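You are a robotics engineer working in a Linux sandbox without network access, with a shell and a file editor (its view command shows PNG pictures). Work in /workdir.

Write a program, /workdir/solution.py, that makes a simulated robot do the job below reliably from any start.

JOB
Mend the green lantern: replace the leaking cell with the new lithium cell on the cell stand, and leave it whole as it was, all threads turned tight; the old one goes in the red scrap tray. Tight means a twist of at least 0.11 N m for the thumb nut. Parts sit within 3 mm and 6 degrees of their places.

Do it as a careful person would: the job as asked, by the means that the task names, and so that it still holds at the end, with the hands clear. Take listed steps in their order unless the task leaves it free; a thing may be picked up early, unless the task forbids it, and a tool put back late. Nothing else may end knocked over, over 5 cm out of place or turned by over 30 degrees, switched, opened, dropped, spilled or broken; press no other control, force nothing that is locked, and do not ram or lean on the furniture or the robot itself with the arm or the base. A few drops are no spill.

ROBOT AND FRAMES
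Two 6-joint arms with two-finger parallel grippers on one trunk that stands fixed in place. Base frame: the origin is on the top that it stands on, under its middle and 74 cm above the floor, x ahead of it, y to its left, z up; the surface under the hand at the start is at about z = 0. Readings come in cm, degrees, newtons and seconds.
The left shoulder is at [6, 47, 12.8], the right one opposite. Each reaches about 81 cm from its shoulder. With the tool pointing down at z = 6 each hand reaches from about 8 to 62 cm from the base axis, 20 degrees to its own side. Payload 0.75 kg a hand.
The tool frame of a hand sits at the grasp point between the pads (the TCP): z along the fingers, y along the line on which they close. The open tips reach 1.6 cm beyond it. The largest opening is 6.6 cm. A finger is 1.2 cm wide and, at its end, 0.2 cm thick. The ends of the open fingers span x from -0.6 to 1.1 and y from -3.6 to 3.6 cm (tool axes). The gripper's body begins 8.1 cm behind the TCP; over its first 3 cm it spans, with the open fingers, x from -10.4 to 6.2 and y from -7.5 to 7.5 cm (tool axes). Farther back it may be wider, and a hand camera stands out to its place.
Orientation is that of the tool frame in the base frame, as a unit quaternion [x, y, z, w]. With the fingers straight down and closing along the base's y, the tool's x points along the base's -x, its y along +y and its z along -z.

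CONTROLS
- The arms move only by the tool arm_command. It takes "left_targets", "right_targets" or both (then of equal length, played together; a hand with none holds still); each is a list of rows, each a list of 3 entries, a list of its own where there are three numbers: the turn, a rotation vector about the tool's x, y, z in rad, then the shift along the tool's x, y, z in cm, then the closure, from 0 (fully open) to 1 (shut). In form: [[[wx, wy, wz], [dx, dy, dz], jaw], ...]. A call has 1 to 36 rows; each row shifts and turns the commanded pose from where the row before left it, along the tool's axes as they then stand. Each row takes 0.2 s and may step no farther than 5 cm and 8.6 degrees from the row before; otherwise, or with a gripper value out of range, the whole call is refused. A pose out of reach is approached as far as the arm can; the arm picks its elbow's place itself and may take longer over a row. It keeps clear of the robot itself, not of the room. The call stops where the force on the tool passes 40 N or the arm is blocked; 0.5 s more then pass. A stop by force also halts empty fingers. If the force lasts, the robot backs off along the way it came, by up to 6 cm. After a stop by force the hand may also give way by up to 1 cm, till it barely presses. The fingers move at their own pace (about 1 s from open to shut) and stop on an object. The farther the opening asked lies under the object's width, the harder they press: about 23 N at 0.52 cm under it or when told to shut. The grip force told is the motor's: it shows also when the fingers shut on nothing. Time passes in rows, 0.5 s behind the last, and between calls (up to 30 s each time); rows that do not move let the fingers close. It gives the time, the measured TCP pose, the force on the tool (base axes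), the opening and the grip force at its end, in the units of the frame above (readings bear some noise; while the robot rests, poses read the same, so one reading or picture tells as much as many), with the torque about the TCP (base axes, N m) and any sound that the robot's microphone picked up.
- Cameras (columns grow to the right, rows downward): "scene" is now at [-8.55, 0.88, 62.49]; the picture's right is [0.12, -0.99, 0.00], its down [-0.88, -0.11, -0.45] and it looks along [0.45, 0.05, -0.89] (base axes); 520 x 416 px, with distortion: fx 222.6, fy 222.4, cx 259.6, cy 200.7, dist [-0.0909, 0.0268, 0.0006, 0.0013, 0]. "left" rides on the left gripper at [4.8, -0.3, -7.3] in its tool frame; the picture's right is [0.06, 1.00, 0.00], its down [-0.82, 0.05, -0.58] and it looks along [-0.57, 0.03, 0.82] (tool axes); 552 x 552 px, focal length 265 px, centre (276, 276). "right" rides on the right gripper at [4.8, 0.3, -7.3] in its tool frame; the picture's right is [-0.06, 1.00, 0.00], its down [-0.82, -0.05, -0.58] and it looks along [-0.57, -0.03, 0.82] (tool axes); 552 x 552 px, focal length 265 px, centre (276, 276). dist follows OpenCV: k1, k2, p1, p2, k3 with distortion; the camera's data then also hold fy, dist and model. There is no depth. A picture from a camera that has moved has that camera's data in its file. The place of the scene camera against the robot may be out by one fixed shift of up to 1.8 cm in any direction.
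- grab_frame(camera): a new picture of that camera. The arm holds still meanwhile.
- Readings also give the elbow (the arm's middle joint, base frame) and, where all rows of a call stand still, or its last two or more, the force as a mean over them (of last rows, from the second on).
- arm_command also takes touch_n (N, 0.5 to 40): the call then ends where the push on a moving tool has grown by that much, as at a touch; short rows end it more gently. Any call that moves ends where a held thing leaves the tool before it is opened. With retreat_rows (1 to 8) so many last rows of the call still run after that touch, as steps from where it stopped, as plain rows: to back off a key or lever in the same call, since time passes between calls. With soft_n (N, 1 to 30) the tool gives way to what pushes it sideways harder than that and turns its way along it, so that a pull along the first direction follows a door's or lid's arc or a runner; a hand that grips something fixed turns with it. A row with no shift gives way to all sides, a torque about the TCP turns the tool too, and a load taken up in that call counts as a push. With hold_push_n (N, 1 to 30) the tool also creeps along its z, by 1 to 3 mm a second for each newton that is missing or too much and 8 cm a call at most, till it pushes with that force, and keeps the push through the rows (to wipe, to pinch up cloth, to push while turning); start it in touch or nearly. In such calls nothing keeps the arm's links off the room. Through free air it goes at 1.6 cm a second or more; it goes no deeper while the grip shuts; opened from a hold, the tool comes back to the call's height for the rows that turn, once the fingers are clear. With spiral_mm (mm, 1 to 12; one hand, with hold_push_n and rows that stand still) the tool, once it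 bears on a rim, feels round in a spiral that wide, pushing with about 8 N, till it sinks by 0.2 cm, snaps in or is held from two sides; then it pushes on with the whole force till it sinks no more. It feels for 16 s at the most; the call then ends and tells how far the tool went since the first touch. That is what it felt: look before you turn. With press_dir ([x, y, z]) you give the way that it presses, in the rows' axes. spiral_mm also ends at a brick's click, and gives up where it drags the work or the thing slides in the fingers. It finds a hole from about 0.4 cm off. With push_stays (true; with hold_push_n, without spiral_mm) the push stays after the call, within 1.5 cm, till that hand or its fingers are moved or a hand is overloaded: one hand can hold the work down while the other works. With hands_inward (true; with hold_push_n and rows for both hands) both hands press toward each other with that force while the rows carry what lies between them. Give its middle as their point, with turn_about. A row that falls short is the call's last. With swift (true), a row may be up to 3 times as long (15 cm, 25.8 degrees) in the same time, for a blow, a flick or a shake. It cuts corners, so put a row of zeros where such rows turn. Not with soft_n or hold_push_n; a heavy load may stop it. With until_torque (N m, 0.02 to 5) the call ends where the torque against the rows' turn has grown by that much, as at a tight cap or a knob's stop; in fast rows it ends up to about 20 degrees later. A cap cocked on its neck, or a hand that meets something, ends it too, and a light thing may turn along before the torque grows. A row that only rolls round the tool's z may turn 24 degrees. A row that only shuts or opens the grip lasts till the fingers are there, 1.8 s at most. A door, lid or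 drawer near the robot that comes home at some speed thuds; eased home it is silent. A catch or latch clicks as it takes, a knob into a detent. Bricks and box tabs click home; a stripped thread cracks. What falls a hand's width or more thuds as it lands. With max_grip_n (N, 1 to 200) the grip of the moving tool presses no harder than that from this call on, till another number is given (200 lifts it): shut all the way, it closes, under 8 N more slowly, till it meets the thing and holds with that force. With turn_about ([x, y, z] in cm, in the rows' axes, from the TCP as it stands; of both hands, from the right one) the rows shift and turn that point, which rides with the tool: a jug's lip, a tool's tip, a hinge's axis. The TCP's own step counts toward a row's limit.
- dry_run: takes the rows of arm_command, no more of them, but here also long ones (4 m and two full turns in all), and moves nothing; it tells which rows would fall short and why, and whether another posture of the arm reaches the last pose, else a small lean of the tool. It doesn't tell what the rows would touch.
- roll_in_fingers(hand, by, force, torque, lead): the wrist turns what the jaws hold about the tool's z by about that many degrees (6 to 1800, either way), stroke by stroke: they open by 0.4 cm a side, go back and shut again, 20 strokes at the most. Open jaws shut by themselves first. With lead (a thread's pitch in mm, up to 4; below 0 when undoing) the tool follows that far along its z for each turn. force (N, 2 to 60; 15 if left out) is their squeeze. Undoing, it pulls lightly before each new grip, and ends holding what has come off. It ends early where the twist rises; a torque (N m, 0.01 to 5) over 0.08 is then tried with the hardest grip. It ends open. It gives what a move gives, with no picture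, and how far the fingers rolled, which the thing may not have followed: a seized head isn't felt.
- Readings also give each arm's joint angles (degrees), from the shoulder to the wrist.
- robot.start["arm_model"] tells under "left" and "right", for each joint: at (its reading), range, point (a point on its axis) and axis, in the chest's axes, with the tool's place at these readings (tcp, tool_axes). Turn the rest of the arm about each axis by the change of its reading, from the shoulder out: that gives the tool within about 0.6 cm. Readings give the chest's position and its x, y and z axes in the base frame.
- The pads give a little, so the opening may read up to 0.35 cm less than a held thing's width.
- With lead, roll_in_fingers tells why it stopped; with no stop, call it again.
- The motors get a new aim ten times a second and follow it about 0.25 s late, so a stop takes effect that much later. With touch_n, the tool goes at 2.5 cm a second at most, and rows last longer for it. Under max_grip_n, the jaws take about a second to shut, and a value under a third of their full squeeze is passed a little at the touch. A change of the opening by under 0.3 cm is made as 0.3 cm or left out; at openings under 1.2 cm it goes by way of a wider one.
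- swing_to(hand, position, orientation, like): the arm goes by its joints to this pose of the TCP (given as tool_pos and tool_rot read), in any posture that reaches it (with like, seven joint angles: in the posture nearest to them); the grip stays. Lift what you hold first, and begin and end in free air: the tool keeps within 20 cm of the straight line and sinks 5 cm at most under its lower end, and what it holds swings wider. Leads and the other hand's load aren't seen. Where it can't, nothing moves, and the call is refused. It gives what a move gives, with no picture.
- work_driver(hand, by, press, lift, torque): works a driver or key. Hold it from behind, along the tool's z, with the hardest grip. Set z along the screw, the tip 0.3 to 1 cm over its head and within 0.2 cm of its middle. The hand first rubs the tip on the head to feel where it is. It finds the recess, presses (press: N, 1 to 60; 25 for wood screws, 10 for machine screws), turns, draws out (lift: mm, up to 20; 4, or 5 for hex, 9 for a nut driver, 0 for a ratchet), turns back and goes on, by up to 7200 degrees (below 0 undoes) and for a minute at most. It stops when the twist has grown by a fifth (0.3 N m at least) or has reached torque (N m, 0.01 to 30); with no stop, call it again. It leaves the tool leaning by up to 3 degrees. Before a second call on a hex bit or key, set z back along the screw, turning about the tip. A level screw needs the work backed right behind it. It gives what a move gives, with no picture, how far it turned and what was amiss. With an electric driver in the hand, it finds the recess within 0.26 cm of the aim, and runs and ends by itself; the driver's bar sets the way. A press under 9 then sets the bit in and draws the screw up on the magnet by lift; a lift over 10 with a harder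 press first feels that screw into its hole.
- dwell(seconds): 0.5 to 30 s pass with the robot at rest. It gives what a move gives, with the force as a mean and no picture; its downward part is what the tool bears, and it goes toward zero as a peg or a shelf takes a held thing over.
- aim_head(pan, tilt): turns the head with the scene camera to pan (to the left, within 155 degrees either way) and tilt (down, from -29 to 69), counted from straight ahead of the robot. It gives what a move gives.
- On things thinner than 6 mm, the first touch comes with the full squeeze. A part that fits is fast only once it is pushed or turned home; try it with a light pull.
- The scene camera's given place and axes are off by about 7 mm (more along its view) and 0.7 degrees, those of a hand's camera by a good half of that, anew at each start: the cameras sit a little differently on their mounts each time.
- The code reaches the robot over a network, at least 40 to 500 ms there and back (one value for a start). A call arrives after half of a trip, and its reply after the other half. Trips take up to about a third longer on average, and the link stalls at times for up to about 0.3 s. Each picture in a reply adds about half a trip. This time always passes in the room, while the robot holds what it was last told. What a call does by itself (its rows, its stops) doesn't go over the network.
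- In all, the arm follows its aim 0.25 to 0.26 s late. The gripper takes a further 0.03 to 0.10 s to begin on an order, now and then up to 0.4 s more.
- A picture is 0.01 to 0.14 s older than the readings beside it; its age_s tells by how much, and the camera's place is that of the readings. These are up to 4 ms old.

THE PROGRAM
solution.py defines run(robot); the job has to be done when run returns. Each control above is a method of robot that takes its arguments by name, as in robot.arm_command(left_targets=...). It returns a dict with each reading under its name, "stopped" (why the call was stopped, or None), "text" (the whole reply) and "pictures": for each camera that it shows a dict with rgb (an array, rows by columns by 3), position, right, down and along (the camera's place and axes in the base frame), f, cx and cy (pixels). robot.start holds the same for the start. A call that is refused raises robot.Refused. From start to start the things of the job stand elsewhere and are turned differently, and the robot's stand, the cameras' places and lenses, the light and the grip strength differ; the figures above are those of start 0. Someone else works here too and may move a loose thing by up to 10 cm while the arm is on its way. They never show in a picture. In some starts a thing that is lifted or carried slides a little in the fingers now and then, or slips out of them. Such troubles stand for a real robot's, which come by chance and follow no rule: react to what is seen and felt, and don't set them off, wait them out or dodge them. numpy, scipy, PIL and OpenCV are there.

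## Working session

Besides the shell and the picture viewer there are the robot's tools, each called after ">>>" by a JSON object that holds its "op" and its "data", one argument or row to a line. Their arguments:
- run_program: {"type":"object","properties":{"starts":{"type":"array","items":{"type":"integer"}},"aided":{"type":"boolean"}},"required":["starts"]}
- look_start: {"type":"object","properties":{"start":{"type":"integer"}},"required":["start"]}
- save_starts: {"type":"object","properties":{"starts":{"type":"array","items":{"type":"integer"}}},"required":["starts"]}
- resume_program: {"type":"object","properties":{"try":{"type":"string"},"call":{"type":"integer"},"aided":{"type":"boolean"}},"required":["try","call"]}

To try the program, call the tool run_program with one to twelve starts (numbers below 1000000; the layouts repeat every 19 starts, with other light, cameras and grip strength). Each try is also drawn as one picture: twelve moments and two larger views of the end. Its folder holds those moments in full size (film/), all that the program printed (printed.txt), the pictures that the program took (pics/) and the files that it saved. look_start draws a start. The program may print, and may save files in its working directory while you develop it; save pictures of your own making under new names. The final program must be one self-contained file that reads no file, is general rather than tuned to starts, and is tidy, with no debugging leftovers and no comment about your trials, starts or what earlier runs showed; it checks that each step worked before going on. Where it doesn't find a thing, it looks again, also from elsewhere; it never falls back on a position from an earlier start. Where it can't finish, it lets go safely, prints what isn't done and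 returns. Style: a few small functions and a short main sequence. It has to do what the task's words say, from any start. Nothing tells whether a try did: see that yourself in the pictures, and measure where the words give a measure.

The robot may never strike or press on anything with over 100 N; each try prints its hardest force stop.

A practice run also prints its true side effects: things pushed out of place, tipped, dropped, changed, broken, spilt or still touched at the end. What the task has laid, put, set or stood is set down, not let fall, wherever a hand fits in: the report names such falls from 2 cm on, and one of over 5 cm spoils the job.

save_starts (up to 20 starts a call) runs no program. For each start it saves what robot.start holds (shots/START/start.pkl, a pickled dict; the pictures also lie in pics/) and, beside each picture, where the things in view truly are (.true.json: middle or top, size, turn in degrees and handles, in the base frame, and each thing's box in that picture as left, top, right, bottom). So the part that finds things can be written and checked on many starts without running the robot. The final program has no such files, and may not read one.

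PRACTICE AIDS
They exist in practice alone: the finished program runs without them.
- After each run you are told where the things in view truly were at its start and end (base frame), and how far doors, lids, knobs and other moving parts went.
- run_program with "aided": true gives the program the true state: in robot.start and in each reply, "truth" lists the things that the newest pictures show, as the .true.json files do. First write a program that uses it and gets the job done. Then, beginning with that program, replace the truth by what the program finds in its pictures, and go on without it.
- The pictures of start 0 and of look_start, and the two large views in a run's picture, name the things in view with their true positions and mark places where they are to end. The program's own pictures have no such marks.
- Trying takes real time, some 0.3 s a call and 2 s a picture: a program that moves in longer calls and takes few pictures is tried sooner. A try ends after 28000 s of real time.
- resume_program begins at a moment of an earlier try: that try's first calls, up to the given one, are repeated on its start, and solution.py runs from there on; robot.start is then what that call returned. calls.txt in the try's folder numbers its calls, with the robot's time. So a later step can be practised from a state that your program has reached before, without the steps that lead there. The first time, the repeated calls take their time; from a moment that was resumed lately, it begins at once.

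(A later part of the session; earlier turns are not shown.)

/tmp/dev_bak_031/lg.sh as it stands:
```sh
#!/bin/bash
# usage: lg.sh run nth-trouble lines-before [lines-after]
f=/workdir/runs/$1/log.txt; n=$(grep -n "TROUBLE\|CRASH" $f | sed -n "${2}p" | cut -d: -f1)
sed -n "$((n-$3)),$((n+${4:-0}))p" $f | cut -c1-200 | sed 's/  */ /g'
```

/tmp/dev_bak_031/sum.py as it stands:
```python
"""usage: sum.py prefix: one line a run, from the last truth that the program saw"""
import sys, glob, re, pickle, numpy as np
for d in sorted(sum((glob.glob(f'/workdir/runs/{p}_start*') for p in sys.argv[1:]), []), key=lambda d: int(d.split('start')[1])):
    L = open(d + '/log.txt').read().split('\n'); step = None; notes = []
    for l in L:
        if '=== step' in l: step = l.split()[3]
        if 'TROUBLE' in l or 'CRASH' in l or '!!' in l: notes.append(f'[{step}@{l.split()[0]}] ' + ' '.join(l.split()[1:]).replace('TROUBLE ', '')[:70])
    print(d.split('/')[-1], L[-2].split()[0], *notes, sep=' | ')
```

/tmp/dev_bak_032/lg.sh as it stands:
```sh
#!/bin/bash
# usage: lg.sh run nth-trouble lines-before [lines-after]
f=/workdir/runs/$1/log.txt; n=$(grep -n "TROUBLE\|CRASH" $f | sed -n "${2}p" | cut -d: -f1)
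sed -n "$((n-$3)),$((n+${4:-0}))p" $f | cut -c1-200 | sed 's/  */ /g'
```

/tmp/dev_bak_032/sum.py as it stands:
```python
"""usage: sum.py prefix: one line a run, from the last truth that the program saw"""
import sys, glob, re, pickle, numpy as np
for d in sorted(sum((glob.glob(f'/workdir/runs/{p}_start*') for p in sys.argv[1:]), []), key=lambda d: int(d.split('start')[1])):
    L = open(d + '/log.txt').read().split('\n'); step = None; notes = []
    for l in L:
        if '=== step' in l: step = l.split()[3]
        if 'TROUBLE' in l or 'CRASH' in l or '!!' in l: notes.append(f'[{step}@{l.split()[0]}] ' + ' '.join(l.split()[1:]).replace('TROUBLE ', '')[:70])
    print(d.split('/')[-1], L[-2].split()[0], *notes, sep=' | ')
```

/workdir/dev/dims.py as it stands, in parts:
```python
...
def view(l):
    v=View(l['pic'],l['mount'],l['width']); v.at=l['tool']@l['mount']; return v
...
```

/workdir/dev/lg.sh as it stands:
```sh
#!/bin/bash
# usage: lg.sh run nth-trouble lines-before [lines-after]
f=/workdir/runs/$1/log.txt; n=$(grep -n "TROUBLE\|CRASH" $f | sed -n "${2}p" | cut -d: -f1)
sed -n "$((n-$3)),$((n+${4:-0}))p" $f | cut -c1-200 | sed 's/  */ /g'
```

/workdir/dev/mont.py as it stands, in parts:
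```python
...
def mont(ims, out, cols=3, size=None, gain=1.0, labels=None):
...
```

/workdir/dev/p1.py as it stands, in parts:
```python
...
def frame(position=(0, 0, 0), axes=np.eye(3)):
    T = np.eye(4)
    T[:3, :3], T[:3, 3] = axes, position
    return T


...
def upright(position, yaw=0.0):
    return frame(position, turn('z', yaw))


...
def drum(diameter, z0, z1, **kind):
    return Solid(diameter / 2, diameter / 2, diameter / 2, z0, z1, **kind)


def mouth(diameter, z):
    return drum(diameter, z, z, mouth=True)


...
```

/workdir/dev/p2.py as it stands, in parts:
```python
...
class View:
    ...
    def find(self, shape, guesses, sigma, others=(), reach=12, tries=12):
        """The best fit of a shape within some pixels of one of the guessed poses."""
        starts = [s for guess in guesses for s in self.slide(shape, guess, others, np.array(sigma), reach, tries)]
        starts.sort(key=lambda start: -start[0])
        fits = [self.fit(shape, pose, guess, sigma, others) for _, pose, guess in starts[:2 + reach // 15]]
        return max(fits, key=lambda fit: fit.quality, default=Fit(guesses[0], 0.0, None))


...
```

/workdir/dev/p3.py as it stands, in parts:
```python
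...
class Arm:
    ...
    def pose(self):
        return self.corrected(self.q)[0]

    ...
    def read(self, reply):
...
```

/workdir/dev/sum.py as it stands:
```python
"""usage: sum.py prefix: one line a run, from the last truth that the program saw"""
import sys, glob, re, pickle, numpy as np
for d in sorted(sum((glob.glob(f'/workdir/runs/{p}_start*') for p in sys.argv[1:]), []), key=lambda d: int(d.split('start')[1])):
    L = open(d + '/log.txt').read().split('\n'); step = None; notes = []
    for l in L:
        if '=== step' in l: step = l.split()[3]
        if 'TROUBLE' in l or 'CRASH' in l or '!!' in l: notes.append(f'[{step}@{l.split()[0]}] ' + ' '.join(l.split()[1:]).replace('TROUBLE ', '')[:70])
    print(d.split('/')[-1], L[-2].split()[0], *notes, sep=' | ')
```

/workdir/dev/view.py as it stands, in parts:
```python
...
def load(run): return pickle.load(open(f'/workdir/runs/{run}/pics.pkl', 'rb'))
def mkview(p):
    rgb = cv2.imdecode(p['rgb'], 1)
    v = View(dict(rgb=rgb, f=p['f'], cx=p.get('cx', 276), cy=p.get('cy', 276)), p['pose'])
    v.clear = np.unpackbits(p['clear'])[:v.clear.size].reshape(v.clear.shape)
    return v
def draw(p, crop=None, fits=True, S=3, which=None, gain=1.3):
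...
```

```bash
cd /workdir && python3 dev/sum.py 033 | cut -c1-420; dev/lg.sh 033_start57 2 32 3 | grep -v " fit #"; cat > dev/parts.py <<'E'
import pickle, sys, numpy as np
for run in sys.argv[1:]:
    P=pickle.load(open(f'/workdir/runs/{run}/pics.pkl','rb')); last=None; print(run)
    for i,p in enumerate(P):
        T={t['name']:t for t in p['truth']}
        if 'cell cover' not in T: continue
        c=np.array(T['cell cover']['centre']); row=[]
        for n in ('reflector disc','diode tower','lantern globe','lantern hood'):
            row.append((np.array(T[n]['centre'])-c).round(1).tolist()+[T[n]['tilt']] if n in T else None)
        key=[None if r is None else (round(np.hypot(*r[:2])/0.25), round(r[2]*2)) if np.hypot(*r[:2])<4 else 'far' for r in row]
        if last is None or any(a!=b and a is not None and b is not None for a,b in zip(key,last)): print(' ',i,p['call'],c,T['cell cover']['tilt'],*row)
        last=[k if k is not None else (last[j] if last else None) for j,k in enumerate(key)]
E
python3 dev/parts.py 033_start5{7,8,9} 033_start6{0,1,2}
```

```text
033_start57 | 822 | [7@501] !! arm_command None heard: thud | [7@503] the cover has slipped from the fingers | [7@507] the cover has slipped from the fingers | [8@750] !! arm_command stopped in row 14 (left hand): the force on the tool pa | [8@750] the left arm was stopped: stopped in row 14 (left hand): the force on  | [8@772] the lantern is nowhere to be seen | [8@794] the lantern is nowhere to be seen | [8@816] th
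033_start58 | 301 | [3@202] the cover has slipped from the fingers | [3@206] the cover has slipped from the fingers | [3@253] !! arm_command stopped in row 9 (left hand): the force on the tool pas | [3@253] the left arm was stopped: stopped in row 9 (left hand): the force on t | [3@274] !! arm_command stopped in row 7 (left hand): the force on the tool pas | [3@274] the left arm was stopped: stopped in row 7 (left ha
033_start59 | 858 | [7@494] !! arm_command None heard: thud | [7@496] the cover has slipped from the fingers | [7@500] the cover has slipped from the fingers | [7@571] !! arm_command stopped in row 6 (left hand): the force on the tool pas | [7@571] the left arm was stopped: stopped in row 6 (left hand): the force on t | [8@773] the lantern is nowhere to be seen | [8@795] the lantern is nowhere to be seen | [8@817] th
033_start60 | 771 | [7@442] the cover has slipped from the fingers | [7@444] the cover has slipped from the fingers | [8@699] !! arm_command stopped in row 14 (left hand): the force on the tool pa | [8@699] the left arm was stopped: stopped in row 14 (left hand): the force on  | [8@721] the lantern is nowhere to be seen | [8@743] the lantern is nowhere to be seen | [8@765] the lantern is nowhere to be seen
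033_start61 | 749 | [7@446] !! arm_command None heard: thud | [7@448] the cover has slipped from the fingers | [7@452] the cover has slipped from the fingers | [8@686] the lantern has moved | [8@708] the lantern is nowhere to be seen | [8@721] the lantern has moved | [8@743] the lantern is nowhere to be seen
033_start62 | 839 | [7@366] !! arm_command None heard: thud | [7@368] the cover has slipped from the fingers | [7@374] the cover has slipped from the fingers
 468 l move [28.43 7.05 19. ] err [0.12 0.22 0.08] [-0. -0.1 -0.1] F [-0.4, 0.0, -0.2] w 3.33
 471 l move [28.43 7.05 19. ] err [ 0.06 -0.08 0.03] [-0.1 0.1 0.2] F [0.1, -0.1, 0.6] w 3.33
 474 l move [28.43 7.05 19. ] err [-0.03 0.07 0.02] [0.1 0.1 0.2] F [-0.3, -0.7, -0.8] w 3.33
 476 pinpoint [28.45 7.06 0. ] 96.12 true [27.0, 6.5] z0.0 yaw -85.0 tilt 0
 477 l grip 6.6 -> 6.6 0.0 [28.4 7.12 19.05]
 478 l move [15.52 12.89 19.5 ] err [ 0.08 -0.02 0.1 ] [-0.3 -0.1 -0. ] F [0.5, -2.8, 1.9] w 6.6
 480 measure cover True [15.49 12.83 0. ] 105.65 None proud -0.02 true [14.1, 12.4] z0.0 yaw -75.0 tilt 0
 481 l move [15.55 12.59 12.7 ] err [0. 0.01 0.14] [-0.1 0.1 0. ] F [1.1, -1.7, 0.3] w 6.6
 482 l grip 7.1 -> 6.6 0.0 [15.56 12.6 12.83]
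 484 measure cover True [15.5 12.87 0. ] 105.8 None proud 0.04 true [14.1, 12.4] z0.0 yaw -75.0 tilt 0
 485 l move [15.57 12.63 12.7 ] err [ 0.01 0.05 -0.01] [-0.2 0. -0.3] F [0.9, -3.4, 1.2] w 6.6
 486 l move [15.57 12.63 12.7 ] err [ 0.06 -0. -0.02] [-0.1 -0.1 0.2] F [-0.4, -0.2, -0.5] w 6.6
 487 l move [15.57 12.63 3.5 ] err [-0. -0.08 0.08] [-0. -0.1 0.1] F [0.3, -2.1, 0.2] w 6.6
 488 l grip 0 -> 5.47 32.2 [15.6 12.52 3.56]
 489 l move [15.57 12.63 5.5 ] err [ 0.03 0.13 -0.09] [-0.1 -0. 0.1] F [0.7, -0.7, -1.5] w 5.47
 491 hold cover [0.44 0. 0.93] axis [-0.28 0.08] true [14.1, 12.7] z1.8 yaw -75.0 tilt 0 est [15.48 13.18 3.59] z 1.89 w 5.47
 492 l move [15.6 12.75 6.88] err [-0.05 0.12 -0.18] [ 0. 0.4 -0.1] F [0.7, -1.7, -2.8] w 5.47
 493 l move [15.6 12.75 8.34] err [-0.05 0.06 -0.09] [-0.1 0.1 0. ] F [0.0, 0.4, -2.4] w 5.47
 494 l move [15.6 12.75 9.8 ] err [-0.02 0. -0.03] [ 0. -0. 0.] F [0.8, -1.8, -2.1] w 5.47
 495 l move [15.6 12.75 11.26] err [ 0.05 -0.02 -0.04] [-0.1 -0.1 0.1] F [0.3, -1.6, -2.2] w 5.47
 496 l move [15.6 12.75 12.72] err [ 0.02 0.01 -0.03] [-0.1 0. 0.1] F [0.5, -0.3, -1.8] w 5.47
 497 l move [15.6 12.75 14.18] err [-0.02 -0.03 -0.08] [ 0.1 -0. -0.2] F [-0.2, 0.5, -2.3] w 5.47
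 498 l move [15.6 12.75 15.64] err [ 0.01 -0. 0.01] [-0. -0.1 0.2] F [1.3, -0.9, -1.3] w 5.47
 499 l move [15.6 12.75 17.11] err [-0.01 -0.05 0.01] [-0. 0.1 -0.1] F [1.4, -1.1, -1.5] w 5.47
 500 INJECT cover fit_cover 15.09
 501 !! arm_command None heard: thud
 503 TROUBLE the cover has slipped from the fingers
 507 TROUBLE the cover has slipped from the fingers
 508 l grip 6.97 -> 6.55 0.1 [15.54 12.8 18.69]
 509 l move [15.54 12.8 19.5 ] err [ 0.03 -0.08 0.1 ] [-0.1 -0.1 0. ] F [1.0, -2.4, 1.2] w 6.55
 510 l grip 8.05 -> 6.55 0.0 [15.57 12.72 19.6 ]
033_start57
  0 9 [29.8  1.1  5.9] 0 [0.0, 0.0, 2.2, 0] None [0.0, 0.0, 4.2, 0] [0.0, 0.0, 7.1, 0]
  40 243 [26.9  6.5  7.5] 0 [0.1, 0.0, 2.2, 0] [0.1, -0.1, 4.3, 0] [0.1, -0.1, 4.2, 0] [0.1, -0.1, 7.1, 0]
  41 253 [26.9  6.5 18.2] 1 [0.0, 0.0, 2.2, 1] [0.0, 0.0, 4.3, 1] [0.0, 0.0, 4.2, 1] [0.1, 0.0, 7.1, 1]
  86 505 [14.3 12.8  1.7] 0 [-0.1, -0.2, 2.2, 0] None [0.0, -0.2, 4.2, 0] [0.0, -0.3, 7.1, 0]
  91 535 [14.3 12.8  1.7] 0 [-0.1, -0.2, 2.2, 0] None [0.0, -0.2, 4.2, 0] [0.0, -0.4, 9.1, 0]
  92 538 [14.3 12.8  1.7] 0 [-0.1, -0.2, 2.2, 0] [0.0, -0.2, 4.4, 0] [0.0, -0.2, 4.2, 0] [0.1, -0.4, 15.8, 0]
  93 543 [14.3 12.8  1.7] 0 [-0.1, -0.2, 2.2, 0] None [0.0, -0.2, 4.2, 0] [8.5, 15.1, 1.2, 0]
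  98 576 [14.3 12.8  1.7] 0 [-0.1, -0.2, 2.2, 0] [-0.1, 0.0, 6.2, 0] [-0.1, -0.2, 4.2, 0] [8.8, 14.8, -0.7, 0]
  99 579 [14.3 12.8  1.7] 0 [-0.1, -0.2, 2.2, 0] [-0.1, 0.1, 16.3, 1] [-0.1, -0.2, 4.2, 0] [8.8, 14.8, -0.7, 0]
  100 583 [14.3 12.8  1.7] 0 [-0.1, -0.2, 2.2, 0] [22.8, 3.9, 1.7, 0] [-0.1, -0.2, 4.2, 0] [8.8, 14.8, -0.7, 0]
  112 660 [26.9  6.6  7.3] 0 [0.0, -0.1, 2.2, 0] [10.4, 9.9, -5.6, 0] [0.0, -0.2, 4.2, 0] [-3.8, 21.0, -6.3, 0]
  113 672 [26.9  6.4  5.9] 0 [0.1, 0.0, 2.2, 0] [10.4, 10.1, -4.2, 0] [0.0, -0.1, 4.2, 0] [-3.8, 21.2, -4.9, 0]
  121 704 [26.9  6.4  5.9] 0 [0.1, 0.0, 2.2, 0] [0.6, -0.9, 12.3, 0] [0.0, -0.1, 4.2, 0] [-3.8, 21.2, -4.9, 0]
  122 709 [26.9  6.4  5.9] 0 [0.1, 0.0, 2.2, 0] [0.0, 0.0, 12.0, 0] [0.0, -0.1, 4.2, 0] [-3.8, 21.2, -4.9, 0]
  123 733 [26.9  6.4  5.9] 0 [0.0, 0.0, 2.2, 0] [0.1, -0.1, 4.4, 0] [-0.2, 0.3, 11.1, 2] [-3.8, 21.2, -4.9, 0]
  125 739 [26.9  6.4  5.9] 0 [0.0, 0.0, 2.2, 0] [0.1, -0.1, 4.4, 0] [0.2, 0.2, 10.7, 1] [-3.8, 21.2, -4.9, 0]
  128 749 [27.5  7.   5.9] 0 [0.1, 0.0, 2.2, 0] [0.1, 0.0, 4.4, 0] [-4.7, 20.8, 11.2, 2] [-4.4, 20.6, -4.9, 0]
  129 757 [27.8  5.7  6.5] 10 [0.2, -0.3, 2.2, 10] [0.3, -0.7, 4.3, 10] [-1.2, 1.0, 10.4, 3] [-4.3, 21.5, -5.5, 0]
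  130 760 [28.1  6.   6.5] 9 [0.4, -0.1, 2.2, 9] [0.6, -0.3, 4.3, 9] [-1.6, 0.4, 10.4, 5] [-4.6, 21.2, -5.5, 0]
  131 779 [27.7  5.9  6.4] 8 [0.1, -0.4, 2.2, 8] [0.2, -0.7, 4.3, 8] [-0.9, 1.3, 10.1, 10] [-4.2, 21.3, -5.4, 0]
  132 782 [27.7  5.8  6.4] 7 [0.2, -0.3, 2.2, 7] [0.3, -0.5, 4.3, 7] [-1.7, 0.7, 10.3, 10] [-4.2, 21.4, -5.4, 0]
  133 801 [27.5  5.7  6.3] 6 [0.1, -0.2, 2.2, 6] [0.2, -0.4, 4.3, 6] [-0.8, 1.7, 10.3, 11] [-4.0, 21.5, -5.3, 0]
  134 804 [27.6  5.7  6.3] 6 [0.2, -0.2, 2.2, 6] [0.3, -0.4, 4.4, 6] [-1.6, 1.0, 10.2, 11] [-4.1, 21.5, -5.3, 0]
033_start58
  0 9 [26.8  8.4  5.9] 0 [0.0, 0.0, 2.2, 0] None [0.0, 0.0, 4.2, 0] [0.0, 0.0, 7.1, 0]
  18 120 [26.8  6.8  5.9] 0 [0.1, 0.0, 2.2, 0] None [0.1, 0.1, 4.2, 0] [0.1, 0.0, 7.1, 0]
  19 130 [26.7  6.7  5.9] 0 [0.1, 0.0, 2.2, 0] None [0.1, 0.0, 4.2, 0] [0.0, 0.0, 7.1, 0]
  28 200 [26.6  6.6  5.9] 0 [0.1, 0.1, 2.2, 0] None [0.7, 0.7, 4.7, 14] [0.1, 0.2, 14.2, 7]
  30 204 [26.6  6.6  5.9] 0 [0.1, 0.1, 2.2, 0] None [0.7, 0.7, 4.7, 14] [0.1, 0.2, 14.3, 7]
  33 217 [26.6  6.6  5.9] 0 [0.1, 0.1, 2.2, 0] [0.2, 0.1, 4.4, 0] [0.7, 0.7, 4.7, 14] [-13.4, 4.2, -3.0, 7]
  39 265 [26.7  6.6  5.9] 0 [0.1, 0.1, 2.2, 0] [0.1, 0.1, 4.4, 0] [0.6, 0.7, 4.8, 14] [-13.3, 4.6, -4.9, 0]
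  41 286 [26.7  6.5  5.9] 0 [0.1, 0.0, 2.2, 0] [0.1, 0.2, 4.4, 0] [0.5, 1.1, 4.8, 16] [-13.3, 4.7, -4.9, 0]
033_start59
  0 9 [32.6  1.9  5.9] 0 [0.0, 0.0, 2.2, 0] [0.0, 0.0, 4.4, 0] [0.0, 0.0, 4.2, 0] [0.0, 0.0, 7.1, 0]
  43 275 [11.9 11.8  1.7] 0 [0.1, 0.0, 2.2, 0] [0.1, 0.1, 4.4, 0] [0.1, 0.0, 4.2, 0] [0.1, 0.0, 7.1, 0]
  85 488 [11.9 11.9  3.5] 0 [0.0, 0.0, 2.2, 0] [0.0, 0.0, 4.3, 0] [0.0, 0.0, 4.2, 0] [0.0, 0.0, 7.1, 0]
  86 498 [11.8 12.   1.7] 0 [0.5, -0.7, 2.2, 0] None [0.5, -0.8, 4.2, 0] [0.5, -0.9, 7.1, 0]
  91 528 [11.8 12.   1.7] 0 [0.5, -0.7, 2.2, 0] None [0.5, -0.8, 4.2, 0] [0.4, -0.8, 9.1, 0]
  92 531 [11.8 12.   1.7] 0 [0.5, -0.7, 2.2, 0] [0.6, -0.2, 4.4, 0] [0.5, -0.8, 4.2, 0] [0.5, -0.9, 15.7, 0]
  93 536 [11.8 12.   1.7] 0 [0.5, -0.7, 2.2, 0] None [0.5, -0.8, 4.2, 0] [10.1, 13.8, 1.1, 0]
  99 578 [11.9 11.7  1.7] 0 [0.5, -0.7, 2.2, 0] [0.5, 0.5, 4.4, 0] [-6.7, -24.0, 1.0, 90] [10.1, 14.0, -0.7, 0]
  103 601 [11.9 11.7  1.7] 0 [0.5, -0.7, 2.2, 0] [0.4, 0.4, 6.4, 0] [-6.7, -24.0, 1.0, 90] [10.1, 14.0, -0.7, 0]
  104 604 [11.9 11.7  1.7] 0 [0.5, -0.7, 2.2, 0] [0.5, 0.4, 16.2, 0] [-6.7, -24.0, 1.0, 90] [10.1, 14.0, -0.7, 0]
  105 608 [11.9 11.7  1.7] 0 [0.5, -0.7, 2.2, 0] [12.6, 6.3, 1.8, 0] [-6.7, -24.0, 1.0, 90] [10.1, 14.0, -0.7, 0]
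  113 648 [11.8 11.8  3.4] 0 [0.6, -0.8, 2.2, 0] [12.8, 5.9, -1.7, 0] [-6.6, -24.1, -0.7, 90] [10.2, 13.9, -2.4, 0]
  117 687 [23.2  4.   7.5] 0 [1.0, -1.2, 3.9, 67] [1.4, 13.7, -5.8, 0] [-18.0, -16.3, -4.8, 90] [-1.2, 21.7, -6.5, 0]
  126 735 [23.2  4.   5.9] 0 [1.0, -1.2, 3.9, 67] [0.5, -1.0, 12.1, 0] [-18.0, -16.3, -3.2, 90] [-1.2, 21.7, -4.9, 0]
  127 740 [23.2  4.   5.9] 0 [1.0, -1.2, 3.9, 67] [0.0, 0.0, 12.0, 0] [-18.0, -16.3, -3.2, 90] [-1.2, 21.7, -4.9, 0]
  128 758 [23.2  4.   5.9] 0 [1.0, -1.3, 3.9, 65] [0.0, 0.0, 7.6, 3] [-18.0, -16.3, -3.2, 90] [-1.2, 21.7, -4.9, 0]
033_start60
  0 9 [20.2  2.8  5.9] 0 [0.0, 0.0, 2.2, 0] None [0.0, 0.0, 4.2, 0] [0.0, 0.0, 7.1, 0]
  28 192 [19.9  1.9 18.4] 0 [0.0, 0.0, 2.2, 0] [0.0, -0.1, 4.4, 0] [0.1, 0.1, 4.2, 0] [0.0, 0.1, 7.1, 0]
  30 214 [21.6 24.9  1.7] 0 [0.0, -0.1, 2.2, 0] None [0.1, 0.0, 4.2, 0] [0.0, -0.1, 7.1, 0]
  32 222 [21.6 24.9  1.7] 0 [0.0, -0.1, 2.2, 0] [-0.1, -0.2, 4.4, 0] [0.1, 0.0, 4.2, 0] [0.0, -0.1, 7.1, 0]
  74 444 [21.5 25.2  1.7] 0 [-0.1, 0.2, 2.2, 0] None [-0.1, 0.1, 4.2, 0] [-0.1, 0.2, 7.1, 0]
  75 454 [21.6 25.1  1.7] 0 [0.0, 0.0, 2.2, 0] None [0.1, -0.1, 4.2, 0] [0.1, -0.1, 7.1, 0]
  78 473 [21.6 25.1  1.7] 0 [0.0, 0.0, 2.2, 0] None [0.1, -0.1, 4.2, 0] [0.0, 0.2, 8.9, 0]
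  79 476 [21.6 25.1  1.7] 0 [0.0, 0.0, 2.2, 0] None [0.1, -0.1, 4.2, 0] [-0.1, 0.2, 15.6, 0]
  80 481 [21.6 25.1  1.7] 0 [0.0, 0.0, 2.2, 0] None [0.1, -0.1, 4.2, 0] [-11.4, -12.8, 1.1, 0]
  82 494 [21.6 25.1  1.7] 0 [0.0, 0.0, 2.2, 0] [0.0, 0.0, 4.4, 0] [0.1, -0.1, 4.2, 0] [-11.5, -12.9, -0.7, 0]
  85 515 [21.6 25.1  1.7] 0 [0.0, 0.0, 2.2, 0] [-0.1, 0.0, 6.1, 0] [0.0, 0.0, 4.2, 0] [-11.5, -12.9, -0.7, 0]
  86 518 [21.6 25.1  1.7] 0 [0.0, 0.0, 2.2, 0] [-0.2, 0.0, 16.3, 0] [0.0, 0.0, 4.2, 0] [-11.5, -12.9, -0.7, 0]
  87 522 [21.6 25.1  1.7] 0 [0.0, 0.0, 2.2, 0] [-13.4, -4.3, 1.9, 0] [0.0, 0.0, 4.2, 0] [-11.5, -12.9, -0.7, 0]
  108 650 [20.1  1.8  5.9] 0 [0.0, 0.0, 2.2, 0] [0.3, -1.1, 12.1, 0] [0.0, 0.0, 4.2, 0] [-10.0, 10.4, -4.9, 0]
  109 655 [20.1  1.8  5.9] 0 [0.0, 0.0, 2.2, 0] [-0.1, 0.0, 12.0, 0] [0.0, 0.0, 4.2, 0] [-10.0, 10.4, -4.9, 0]
  110 680 [20.1  1.8  5.9] 0 [0.0, 0.0, 2.2, 0] [0.0, 0.0, 4.4, 0] [-0.1, 0.4, 10.7, 1] [-10.0, 10.4, -4.9, 0]
  111 683 [20.1  1.8  5.9] 0 [0.0, 0.0, 2.2, 0] [0.0, 0.0, 4.4, 0] [-0.1, 0.3, 11.0, 1] [-10.0, 10.4, -4.9, 0]
  112 686 [20.1  1.8  5.9] 0 [0.0, 0.0, 2.2, 0] [0.0, 0.0, 4.4, 0] [0.2, 0.1, 10.6, 1] [-10.0, 10.4, -4.9, 0]
  115 697 [17.2  1.   5.9] 0 [0.0, 0.0, 2.2, 0] [0.0, 0.0, 4.4, 0] [-7.2, 11.3, 10.8, 1] [-7.1, 11.2, -4.9, 0]
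  116 706 [17.2  1.   5.9] 0 [0.0, 0.0, 2.2, 0] [0.0, 0.0, 4.4, 0] [2.7, 1.2, 11.1, 2] [-7.0, 10.6, -4.9, 0]
  117 709 [17.2  1.   5.9] 0 [-0.1, 0.0, 2.2, 0] [-0.1, 0.0, 4.4, 0] [2.7, 1.1, 10.7, 2] [-7.0, 10.6, -4.9, 0]
  118 728 [17.2  1.   5.9] 0 [-0.1, 0.0, 2.2, 0] [-0.1, 0.0, 4.4, 0] [2.9, 1.4, 10.8, 3] [-7.0, 10.6, -4.9, 0]
  119 731 [17.2  1.   5.9] 0 [-0.1, 0.0, 2.2, 0] [-0.1, -0.1, 4.4, 0] [2.6, 1.3, 10.5, 3] [-7.0, 10.6, -4.9, 0]
  120 750 [17.2  1.   5.9] 0 [-0.1, 0.0, 2.2, 0] [-0.1, -0.1, 4.4, 0] [3.0, 1.4, 10.4, 3] [-7.0, 10.6, -4.9, 0]
  121 753 [17.1  0.9  5.9] 0 [0.0, 0.0, 2.2, 0] [0.0, 0.0, 4.4, 0] [2.8, 1.2, 10.6, 3] [-6.9, 10.7, -4.9, 0]
033_start61
  0 9 [31.5  8.9  5.9] 0 [0.0, 0.0, 2.2, 0] [0.0, 0.0, 4.4, 0] [0.0, 0.0, 4.2, 0] [0.0, 0.0, 7.1, 0]
  28 188 [32.   7.8  7.6] 0 [0.1, 0.0, 2.2, 0] [0.1, -0.1, 4.3, 0] [0.0, 0.0, 4.2, 0] [0.1, -0.1, 7.1, 0]
  29 198 [32.   7.8 18.2] 0 [0.0, 0.0, 2.2, 0] [0.0, 0.0, 4.3, 0] [0.0, 0.0, 4.2, 0] [0.0, 0.0, 7.1, 0]
  74 450 [17.6 14.   1.7] 0 [0.4, -1.1, 2.2, 0] None [0.4, -1.1, 4.2, 0] [0.4, -1.3, 7.1, 0]
  77 469 [17.6 14.   1.7] 0 [0.4, -1.1, 2.2, 0] [0.3, -1.0, 4.4, 0] [0.4, -1.1, 4.2, 0] [0.4, -1.3, 7.1, 0]
  79 480 [17.6 14.   1.7] 0 [0.4, -1.1, 2.2, 0] None [0.4, -1.2, 4.2, 0] [0.4, -1.1, 9.0, 0]
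  80 483 [17.6 14.   1.7] 0 [0.4, -1.1, 2.2, 0] None [0.4, -1.2, 4.2, 0] [0.4, -1.1, 15.7, 0]
  81 488 [17.6 14.   1.7] 0 [0.4, -1.1, 2.2, 0] None [0.4, -1.2, 4.2, 0] [24.9, 6.2, 1.2, 0]
  86 523 [17.6 14.   1.7] 0 [0.4, -1.1, 2.2, 0] [0.3, -0.9, 6.1, 0] [0.5, -1.1, 4.2, 0] [25.1, 6.2, -0.7, 0]
  87 526 [17.6 14.   1.7] 0 [0.4, -1.1, 2.2, 0] [0.3, -0.9, 16.4, 0] [0.5, -1.1, 4.2, 0] [25.1, 6.2, -0.7, 0]
  88 530 [17.6 14.   1.7] 0 [0.4, -1.1, 2.2, 0] [7.6, 13.4, 1.7, 0] [0.5, -1.1, 4.2, 0] [25.1, 6.2, -0.7, 0]
  97 584 [17.5 14.2 18.3] 0 [0.4, -1.0, 2.2, 0] [7.9, 12.9, -16.6, 0] [0.5, -1.1, 4.2, 0] [25.2, 6.0, -17.3, 0]
  98 587 [29.7  4.3 18.4] 0 [-0.7, -0.9, 2.2, 0] [-4.3, 22.8, -16.7, 0] [-0.6, -0.9, 4.2, 0] [13.0, 15.9, -17.4, 0]
  99 593 [32.1  7.7 15.3] 1 [-0.7, -0.9, 2.2, 1] [-6.7, 19.4, -13.6, 0] [-0.6, -1.0, 4.2, 1] [10.6, 12.5, -14.3, 0]
  100 613 [32.1  7.7  7.6] 1 [-0.9, -1.5, 3.8, 60] [-6.7, 19.4, -5.9, 0] [-0.8, -1.2, 4.2, 1] [10.6, 12.5, -6.6, 0]
  109 660 [32.1  7.7  5.9] 0 [-0.9, -1.5, 3.8, 60] [0.5, -0.7, 12.4, 0] [-0.8, -1.3, 4.2, 0] [10.6, 12.5, -4.9, 0]
  110 665 [32.1  7.7  5.9] 0 [-0.9, -1.5, 3.8, 60] [0.0, 0.0, 12.1, 0] [-0.8, -1.3, 4.2, 0] [10.6, 12.5, -4.9, 0]
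  111 680 [32.1  7.7  5.9] 0 [-0.8, -1.5, 3.8, 59] [0.0, 0.0, 8.3, 4] [-0.7, -1.3, 4.2, 0] [10.6, 12.5, -4.9, 0]
033_start62
  0 9 [26.3 -6.7  5.9] 0 [0.0, 0.0, 2.2, 0] None [0.0, 0.0, 4.2, 0] [0.0, 0.0, 7.1, 0]
  62 400 [ 14.4 -12.2   1.7] 0 [0.0, 0.1, 2.2, 0] None [0.0, 0.1, 4.2, 0] [0.0, 0.3, 8.9, 0]
  63 403 [ 14.4 -12.2   1.7] 0 [0.0, 0.1, 2.2, 0] [0.0, 0.1, 4.4, 0] [0.0, 0.1, 4.2, 0] [0.1, 0.4, 15.7, 0]
  64 408 [ 14.4 -12.2   1.7] 0 [0.0, 0.1, 2.2, 0] None [0.0, 0.1, 4.2, 0] [23.1, -3.9, 1.1, 0]
  69 446 [ 14.4 -12.2   1.7] 0 [0.0, 0.1, 2.2, 0] [-0.1, 0.1, 6.1, 0] [0.0, 0.2, 4.2, 0] [23.5, -3.6, -0.7, 0]
  70 449 [ 14.4 -12.2   1.7] 0 [0.0, 0.1, 2.2, 0] [0.0, 0.1, 16.3, 0] [0.0, 0.2, 4.2, 0] [23.5, -3.6, -0.7, 0]
  71 453 [ 14.4 -12.2   1.7] 0 [0.0, 0.1, 2.2, 0] [7.2, -13.6, 1.9, 0] [0.0, 0.2, 4.2, 0] [23.5, -3.6, -0.7, 0]
  79 492 [ 14.4 -12.2   3.6] 0 [0.0, 0.1, 2.2, 0] [7.3, -13.6, -1.9, 0] [0.0, 0.1, 4.2, 0] [23.5, -3.6, -2.6, 0]
  82 513 [27.3 -6.2 15. ] 0 [0.1, 0.1, 2.2, 0] [-5.6, -19.6, -13.3, 0] [0.0, 0.1, 4.2, 0] [10.6, -9.6, -14.0, 0]
  83 532 [27.4 -6.1  7.3] 0 [-0.1, 0.0, 2.2, 0] [-5.7, -19.7, -5.6, 0] [-0.1, 0.1, 4.2, 0] [10.5, -9.7, -6.3, 0]
  92 579 [27.4 -6.1  5.9] 0 [-0.1, 0.0, 2.2, 0] [0.5, 1.0, 12.1, 0] [-0.1, 0.1, 4.2, 0] [10.5, -9.7, -4.9, 0]
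  93 584 [27.4 -6.1  5.9] 0 [-0.1, 0.0, 2.2, 0] [0.0, 0.1, 12.1, 0] [-0.1, 0.1, 4.2, 0] [10.5, -9.7, -4.9, 0]
  94 608 [27.4 -6.1  5.9] 0 [0.0, 0.0, 2.2, 0] [0.0, 0.0, 4.4, 0] [0.1, 0.1, 4.2, 0] [10.5, -9.7, -4.9, 0]
  102 641 [27.4 -6.1  5.9] 0 [0.0, 0.0, 2.2, 0] [0.0, 0.0, 4.4, 0] [0.1, 0.1, 4.2, 0] [1.4, 2.6, 11.6, 0]
  103 647 [27.4 -6.1  5.9] 0 [0.0, 0.0, 2.2, 0] [0.0, 0.0, 4.4, 0] [0.1, 0.1, 4.2, 0] [0.0, 0.2, 11.3, 0]
  104 656 [27.4 -6.1  5.9] 0 [0.0, 0.0, 2.2, 0] [0.0, 0.0, 4.4, 0] [0.1, 0.1, 4.2, 0] [0.0, 0.0, 11.1, 2]
  105 678 [27.4 -6.   5.9] 0 [0.0, -0.1, 2.2, 0] [0.0, -0.1, 4.4, 0] [0.0, 0.0, 4.2, 0] [-0.1, -0.1, 7.6, 5]
  115 729 [27.3 -6.1  5.9] 0 [0.0, 0.0, 2.2, 0] [0.0, 0.0, 4.4, 0] [0.0, 0.0, 4.2, 0] [-0.1, 0.0, 7.5, 5]
  117 746 [27.3 -6.1  5.9] 0 [0.0, 0.0, 2.2, 0] [0.0, 0.0, 4.4, 0] [0.0, 0.0, 4.2, 0] [-0.1, 0.0, 7.1, 0]
  118 756 [27.3 -6.   5.9] 0 [0.0, -0.1, 2.2, 0] [0.0, -0.1, 4.4, 0] [0.0, -0.1, 4.2, 0] [-0.1, -0.1, 7.1, 0]
  119 766 [27.3 -6.   5.9] 0 [0.0, 0.0, 2.2, 0] [0.1, 0.0, 4.4, 0] [0.0, 0.0, 4.2, 0] [-0.1, 0.0, 7.1, 0]
  121 786 [27.6 -5.7  5.9] 0 [0.0, 0.0, 2.2, 0] [0.0, -0.1, 4.4, 0] [0.0, 0.0, 4.2, 0] [-0.1, -0.1, 7.1, 0]
  122 796 [27.6 -5.7  5.9] 0 [0.0, 0.0, 2.2, 0] [0.0, 0.0, 4.4, 0] [0.0, 0.0, 4.2, 0] [-0.1, 0.0, 7.1, 0]
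  123 807 [27.6 -5.7  5.9] 0 [0.0, 0.0, 2.2, 0] [0.0, -0.1, 4.4, 0] [0.0, 0.0, 4.2, 0] [-0.1, -0.1, 7.1, 0]
```

```bash
cd /workdir && python3 - <<'E'
import sys; sys.argv=['x']
exec(open('dev/view.py').read().split("if __name__")[0])
ims=[];lab=[]
for run,ns in (('033_start61',[77,78,84,85,94]),('033_start59',[101,111,112]),('033_start58',[37])):
    P=load(run)
    for n in ns:
        ims.append(draw(P[n],130,False)); lab.append(f'{run[-2:]} #{n}')
mont(ims,'/tmp/a.png',3,450,labels=lab)
E
```

```text
(no output)
```

View /tmp/a.png

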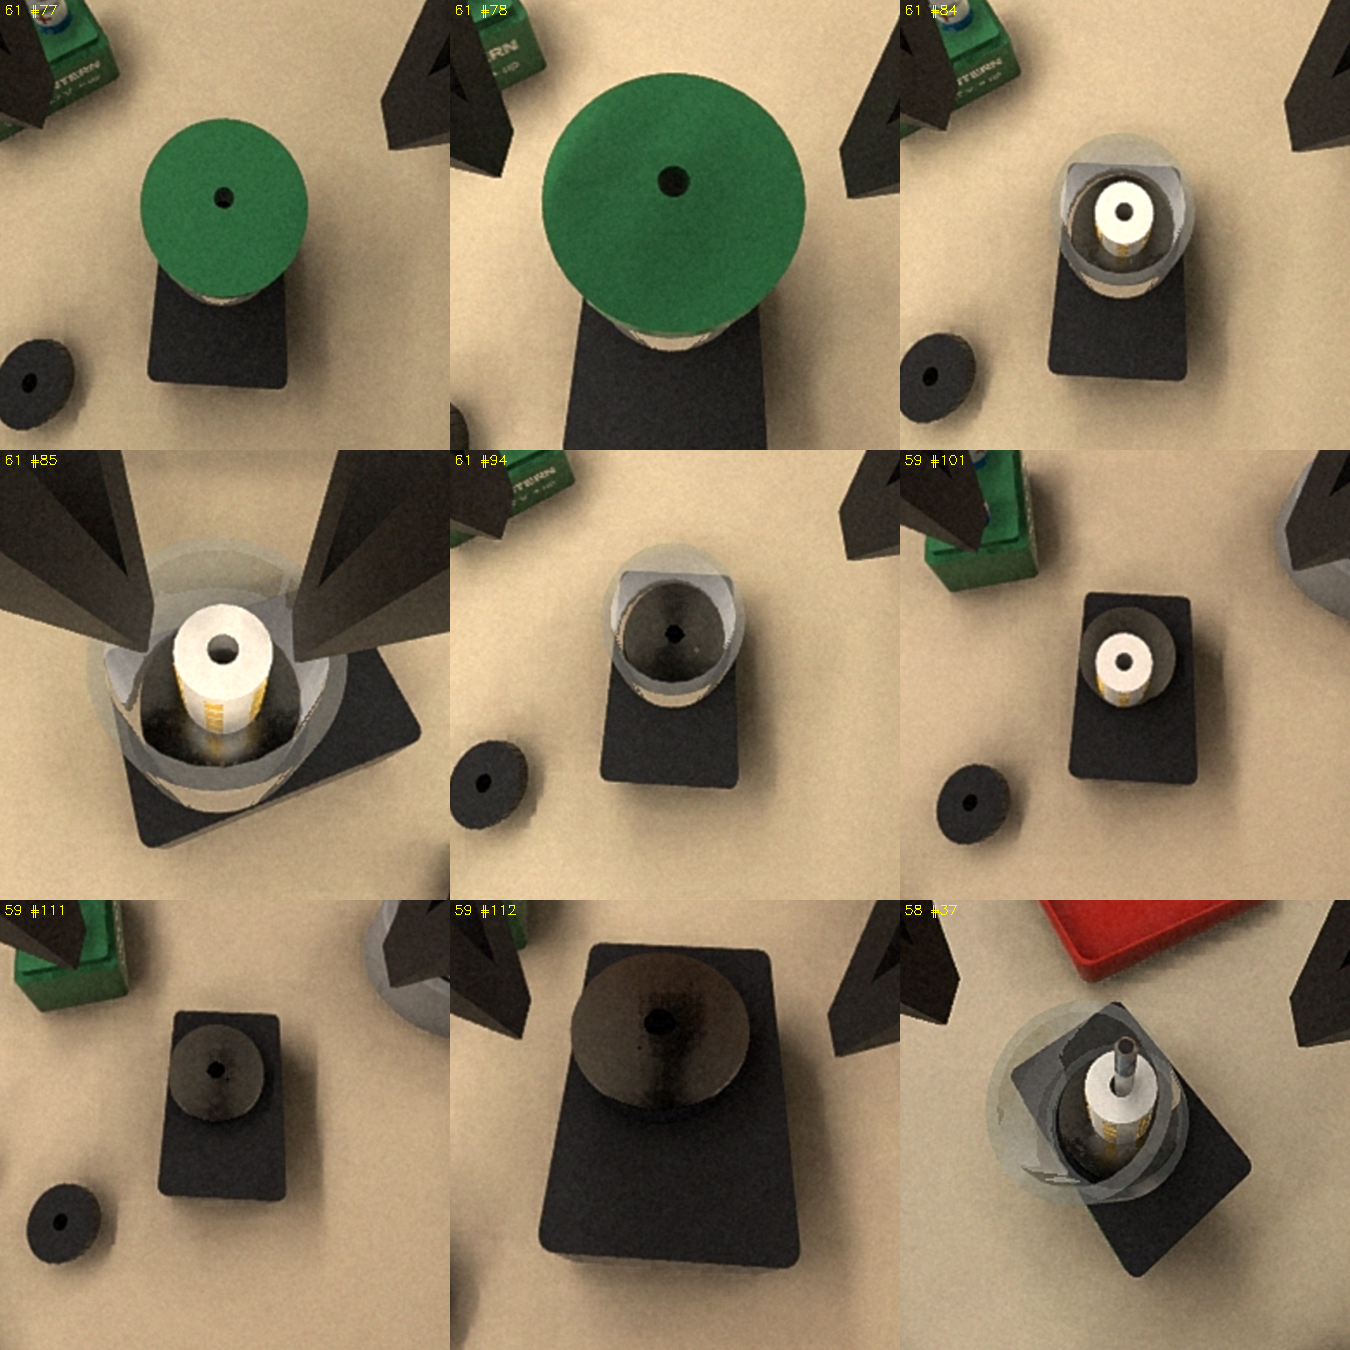

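```bash
cd /workdir && cat > dev/t30.py <<'E'
import sys; sys.argv=['x']
exec(open('dev/view.py').read().split("if __name__")[0])
ims=[];lab=[]
def truth(p,n):
    t=[t for t in p['truth'] if t['name']==n]; return np.array(t[0]['centre']) if t else None
for run,ns,name,shapes in (('033_start61',[84,85,94,95],'lantern globe',{f'in{d}':[drum(5.4,0,5),mouth(d,5)] for d in (4.6,4.7,4.8)}),
                           ('033_start57',[96,97],'lantern globe',{f'in{d}':[drum(5.4,0,5),mouth(d,5)] for d in (4.6,4.7,4.8)}),
                           ('033_start62',[67,68],'lantern globe',{f'in{d}':[drum(5.4,0,5),mouth(d,5)] for d in (4.6,4.7,4.8)}),
                           ('033_start59',[111,112],'reflector disc',{'full':[drum(4.5,0,1),mouth(0.7,1)],'top':[drum(4.5,1,1),mouth(0.7,1)]})):
    P=load(run)
    for n in ns:
        p=P[n]; v=mkview(p)
        cov=[f for q in P[n-3:n+1] for f in q['fits'] if f['shape'][0][0]==4.2 and f['shape'][0][4]==3.4 and f['quality']>0.5][-1]['pose']
        off=truth(p,name)-truth(p,'cell cover')
        g=upright([cov[0,3]+off[0],cov[1,3]+off[1],3.4])
        for k,sh in shapes.items():
            f=v.find(sh,[frame([0.2,-0.2,0])@g],[0.4,0.4,0.15,.005,.005,.01],[],14)
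            print(run,n,k,round(f.quality,2),(f.pose[:3,3]-g[:3,3]).round(2))
E
python3 dev/t30.py
```

```text
033_start61 84 in4.6 0.42 [-0.5   0.62  0.02]
033_start61 84 in4.7 0.43 [-0.5   0.62 -0.03]
033_start61 84 in4.8 0.49 [-0.28  0.63 -0.09]
033_start61 85 in4.6 0.41 [ 0.6  -0.01 -0.05]
033_start61 85 in4.7 0.42 [ 0.6  -0.01 -0.01]
033_start61 85 in4.8 0.29 [ 0.59  0.09 -0.2 ]
033_start61 94 in4.6 0.77 [-0.06  0.07  0.13]
033_start61 94 in4.7 0.71 [-0.05  0.07  0.07]
033_start61 94 in4.8 0.63 [-0.06  0.07  0.11]
033_start61 95 in4.6 0.66 [-0.05  0.06  0.11]
033_start61 95 in4.7 0.64 [-0.05  0.06  0.1 ]
033_start61 95 in4.8 0.57 [-0.05  0.06  0.11]
033_start57 96 in4.6 0.84 [0.03 0.03 0.15]
033_start57 96 in4.7 0.83 [0.03 0.02 0.06]
033_start57 96 in4.8 0.69 [0.03 0.02 0.02]
033_start57 97 in4.6 0.84 [0.05 0.06 0.1 ]
033_start57 97 in4.7 0.8 [0.05 0.05 0.07]
033_start57 97 in4.8 0.67 [0.05 0.06 0.08]
033_start62 67 in4.6 0.86 [-0.02 -0.08  0.18]
033_start62 67 in4.7 0.84 [-0.01 -0.07  0.08]
033_start62 67 in4.8 0.74 [-0.01 -0.07  0.01]
033_start62 68 in4.6 0.86 [-0.06  0.09  0.15]
033_start62 68 in4.7 0.83 [-0.06  0.09  0.12]
033_start62 68 in4.8 0.7 [-0.06  0.09  0.12]
033_start59 111 full 0.85 [ 0.09 -0.03  0.12]
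033_start59 111 top 0.84 [ 0.09 -0.06  0.05]
033_start59 112 full 0.8 [ 0.07 -0.04  0.12]
033_start59 112 top 0.87 [ 0.07 -0.03  0.13]
```

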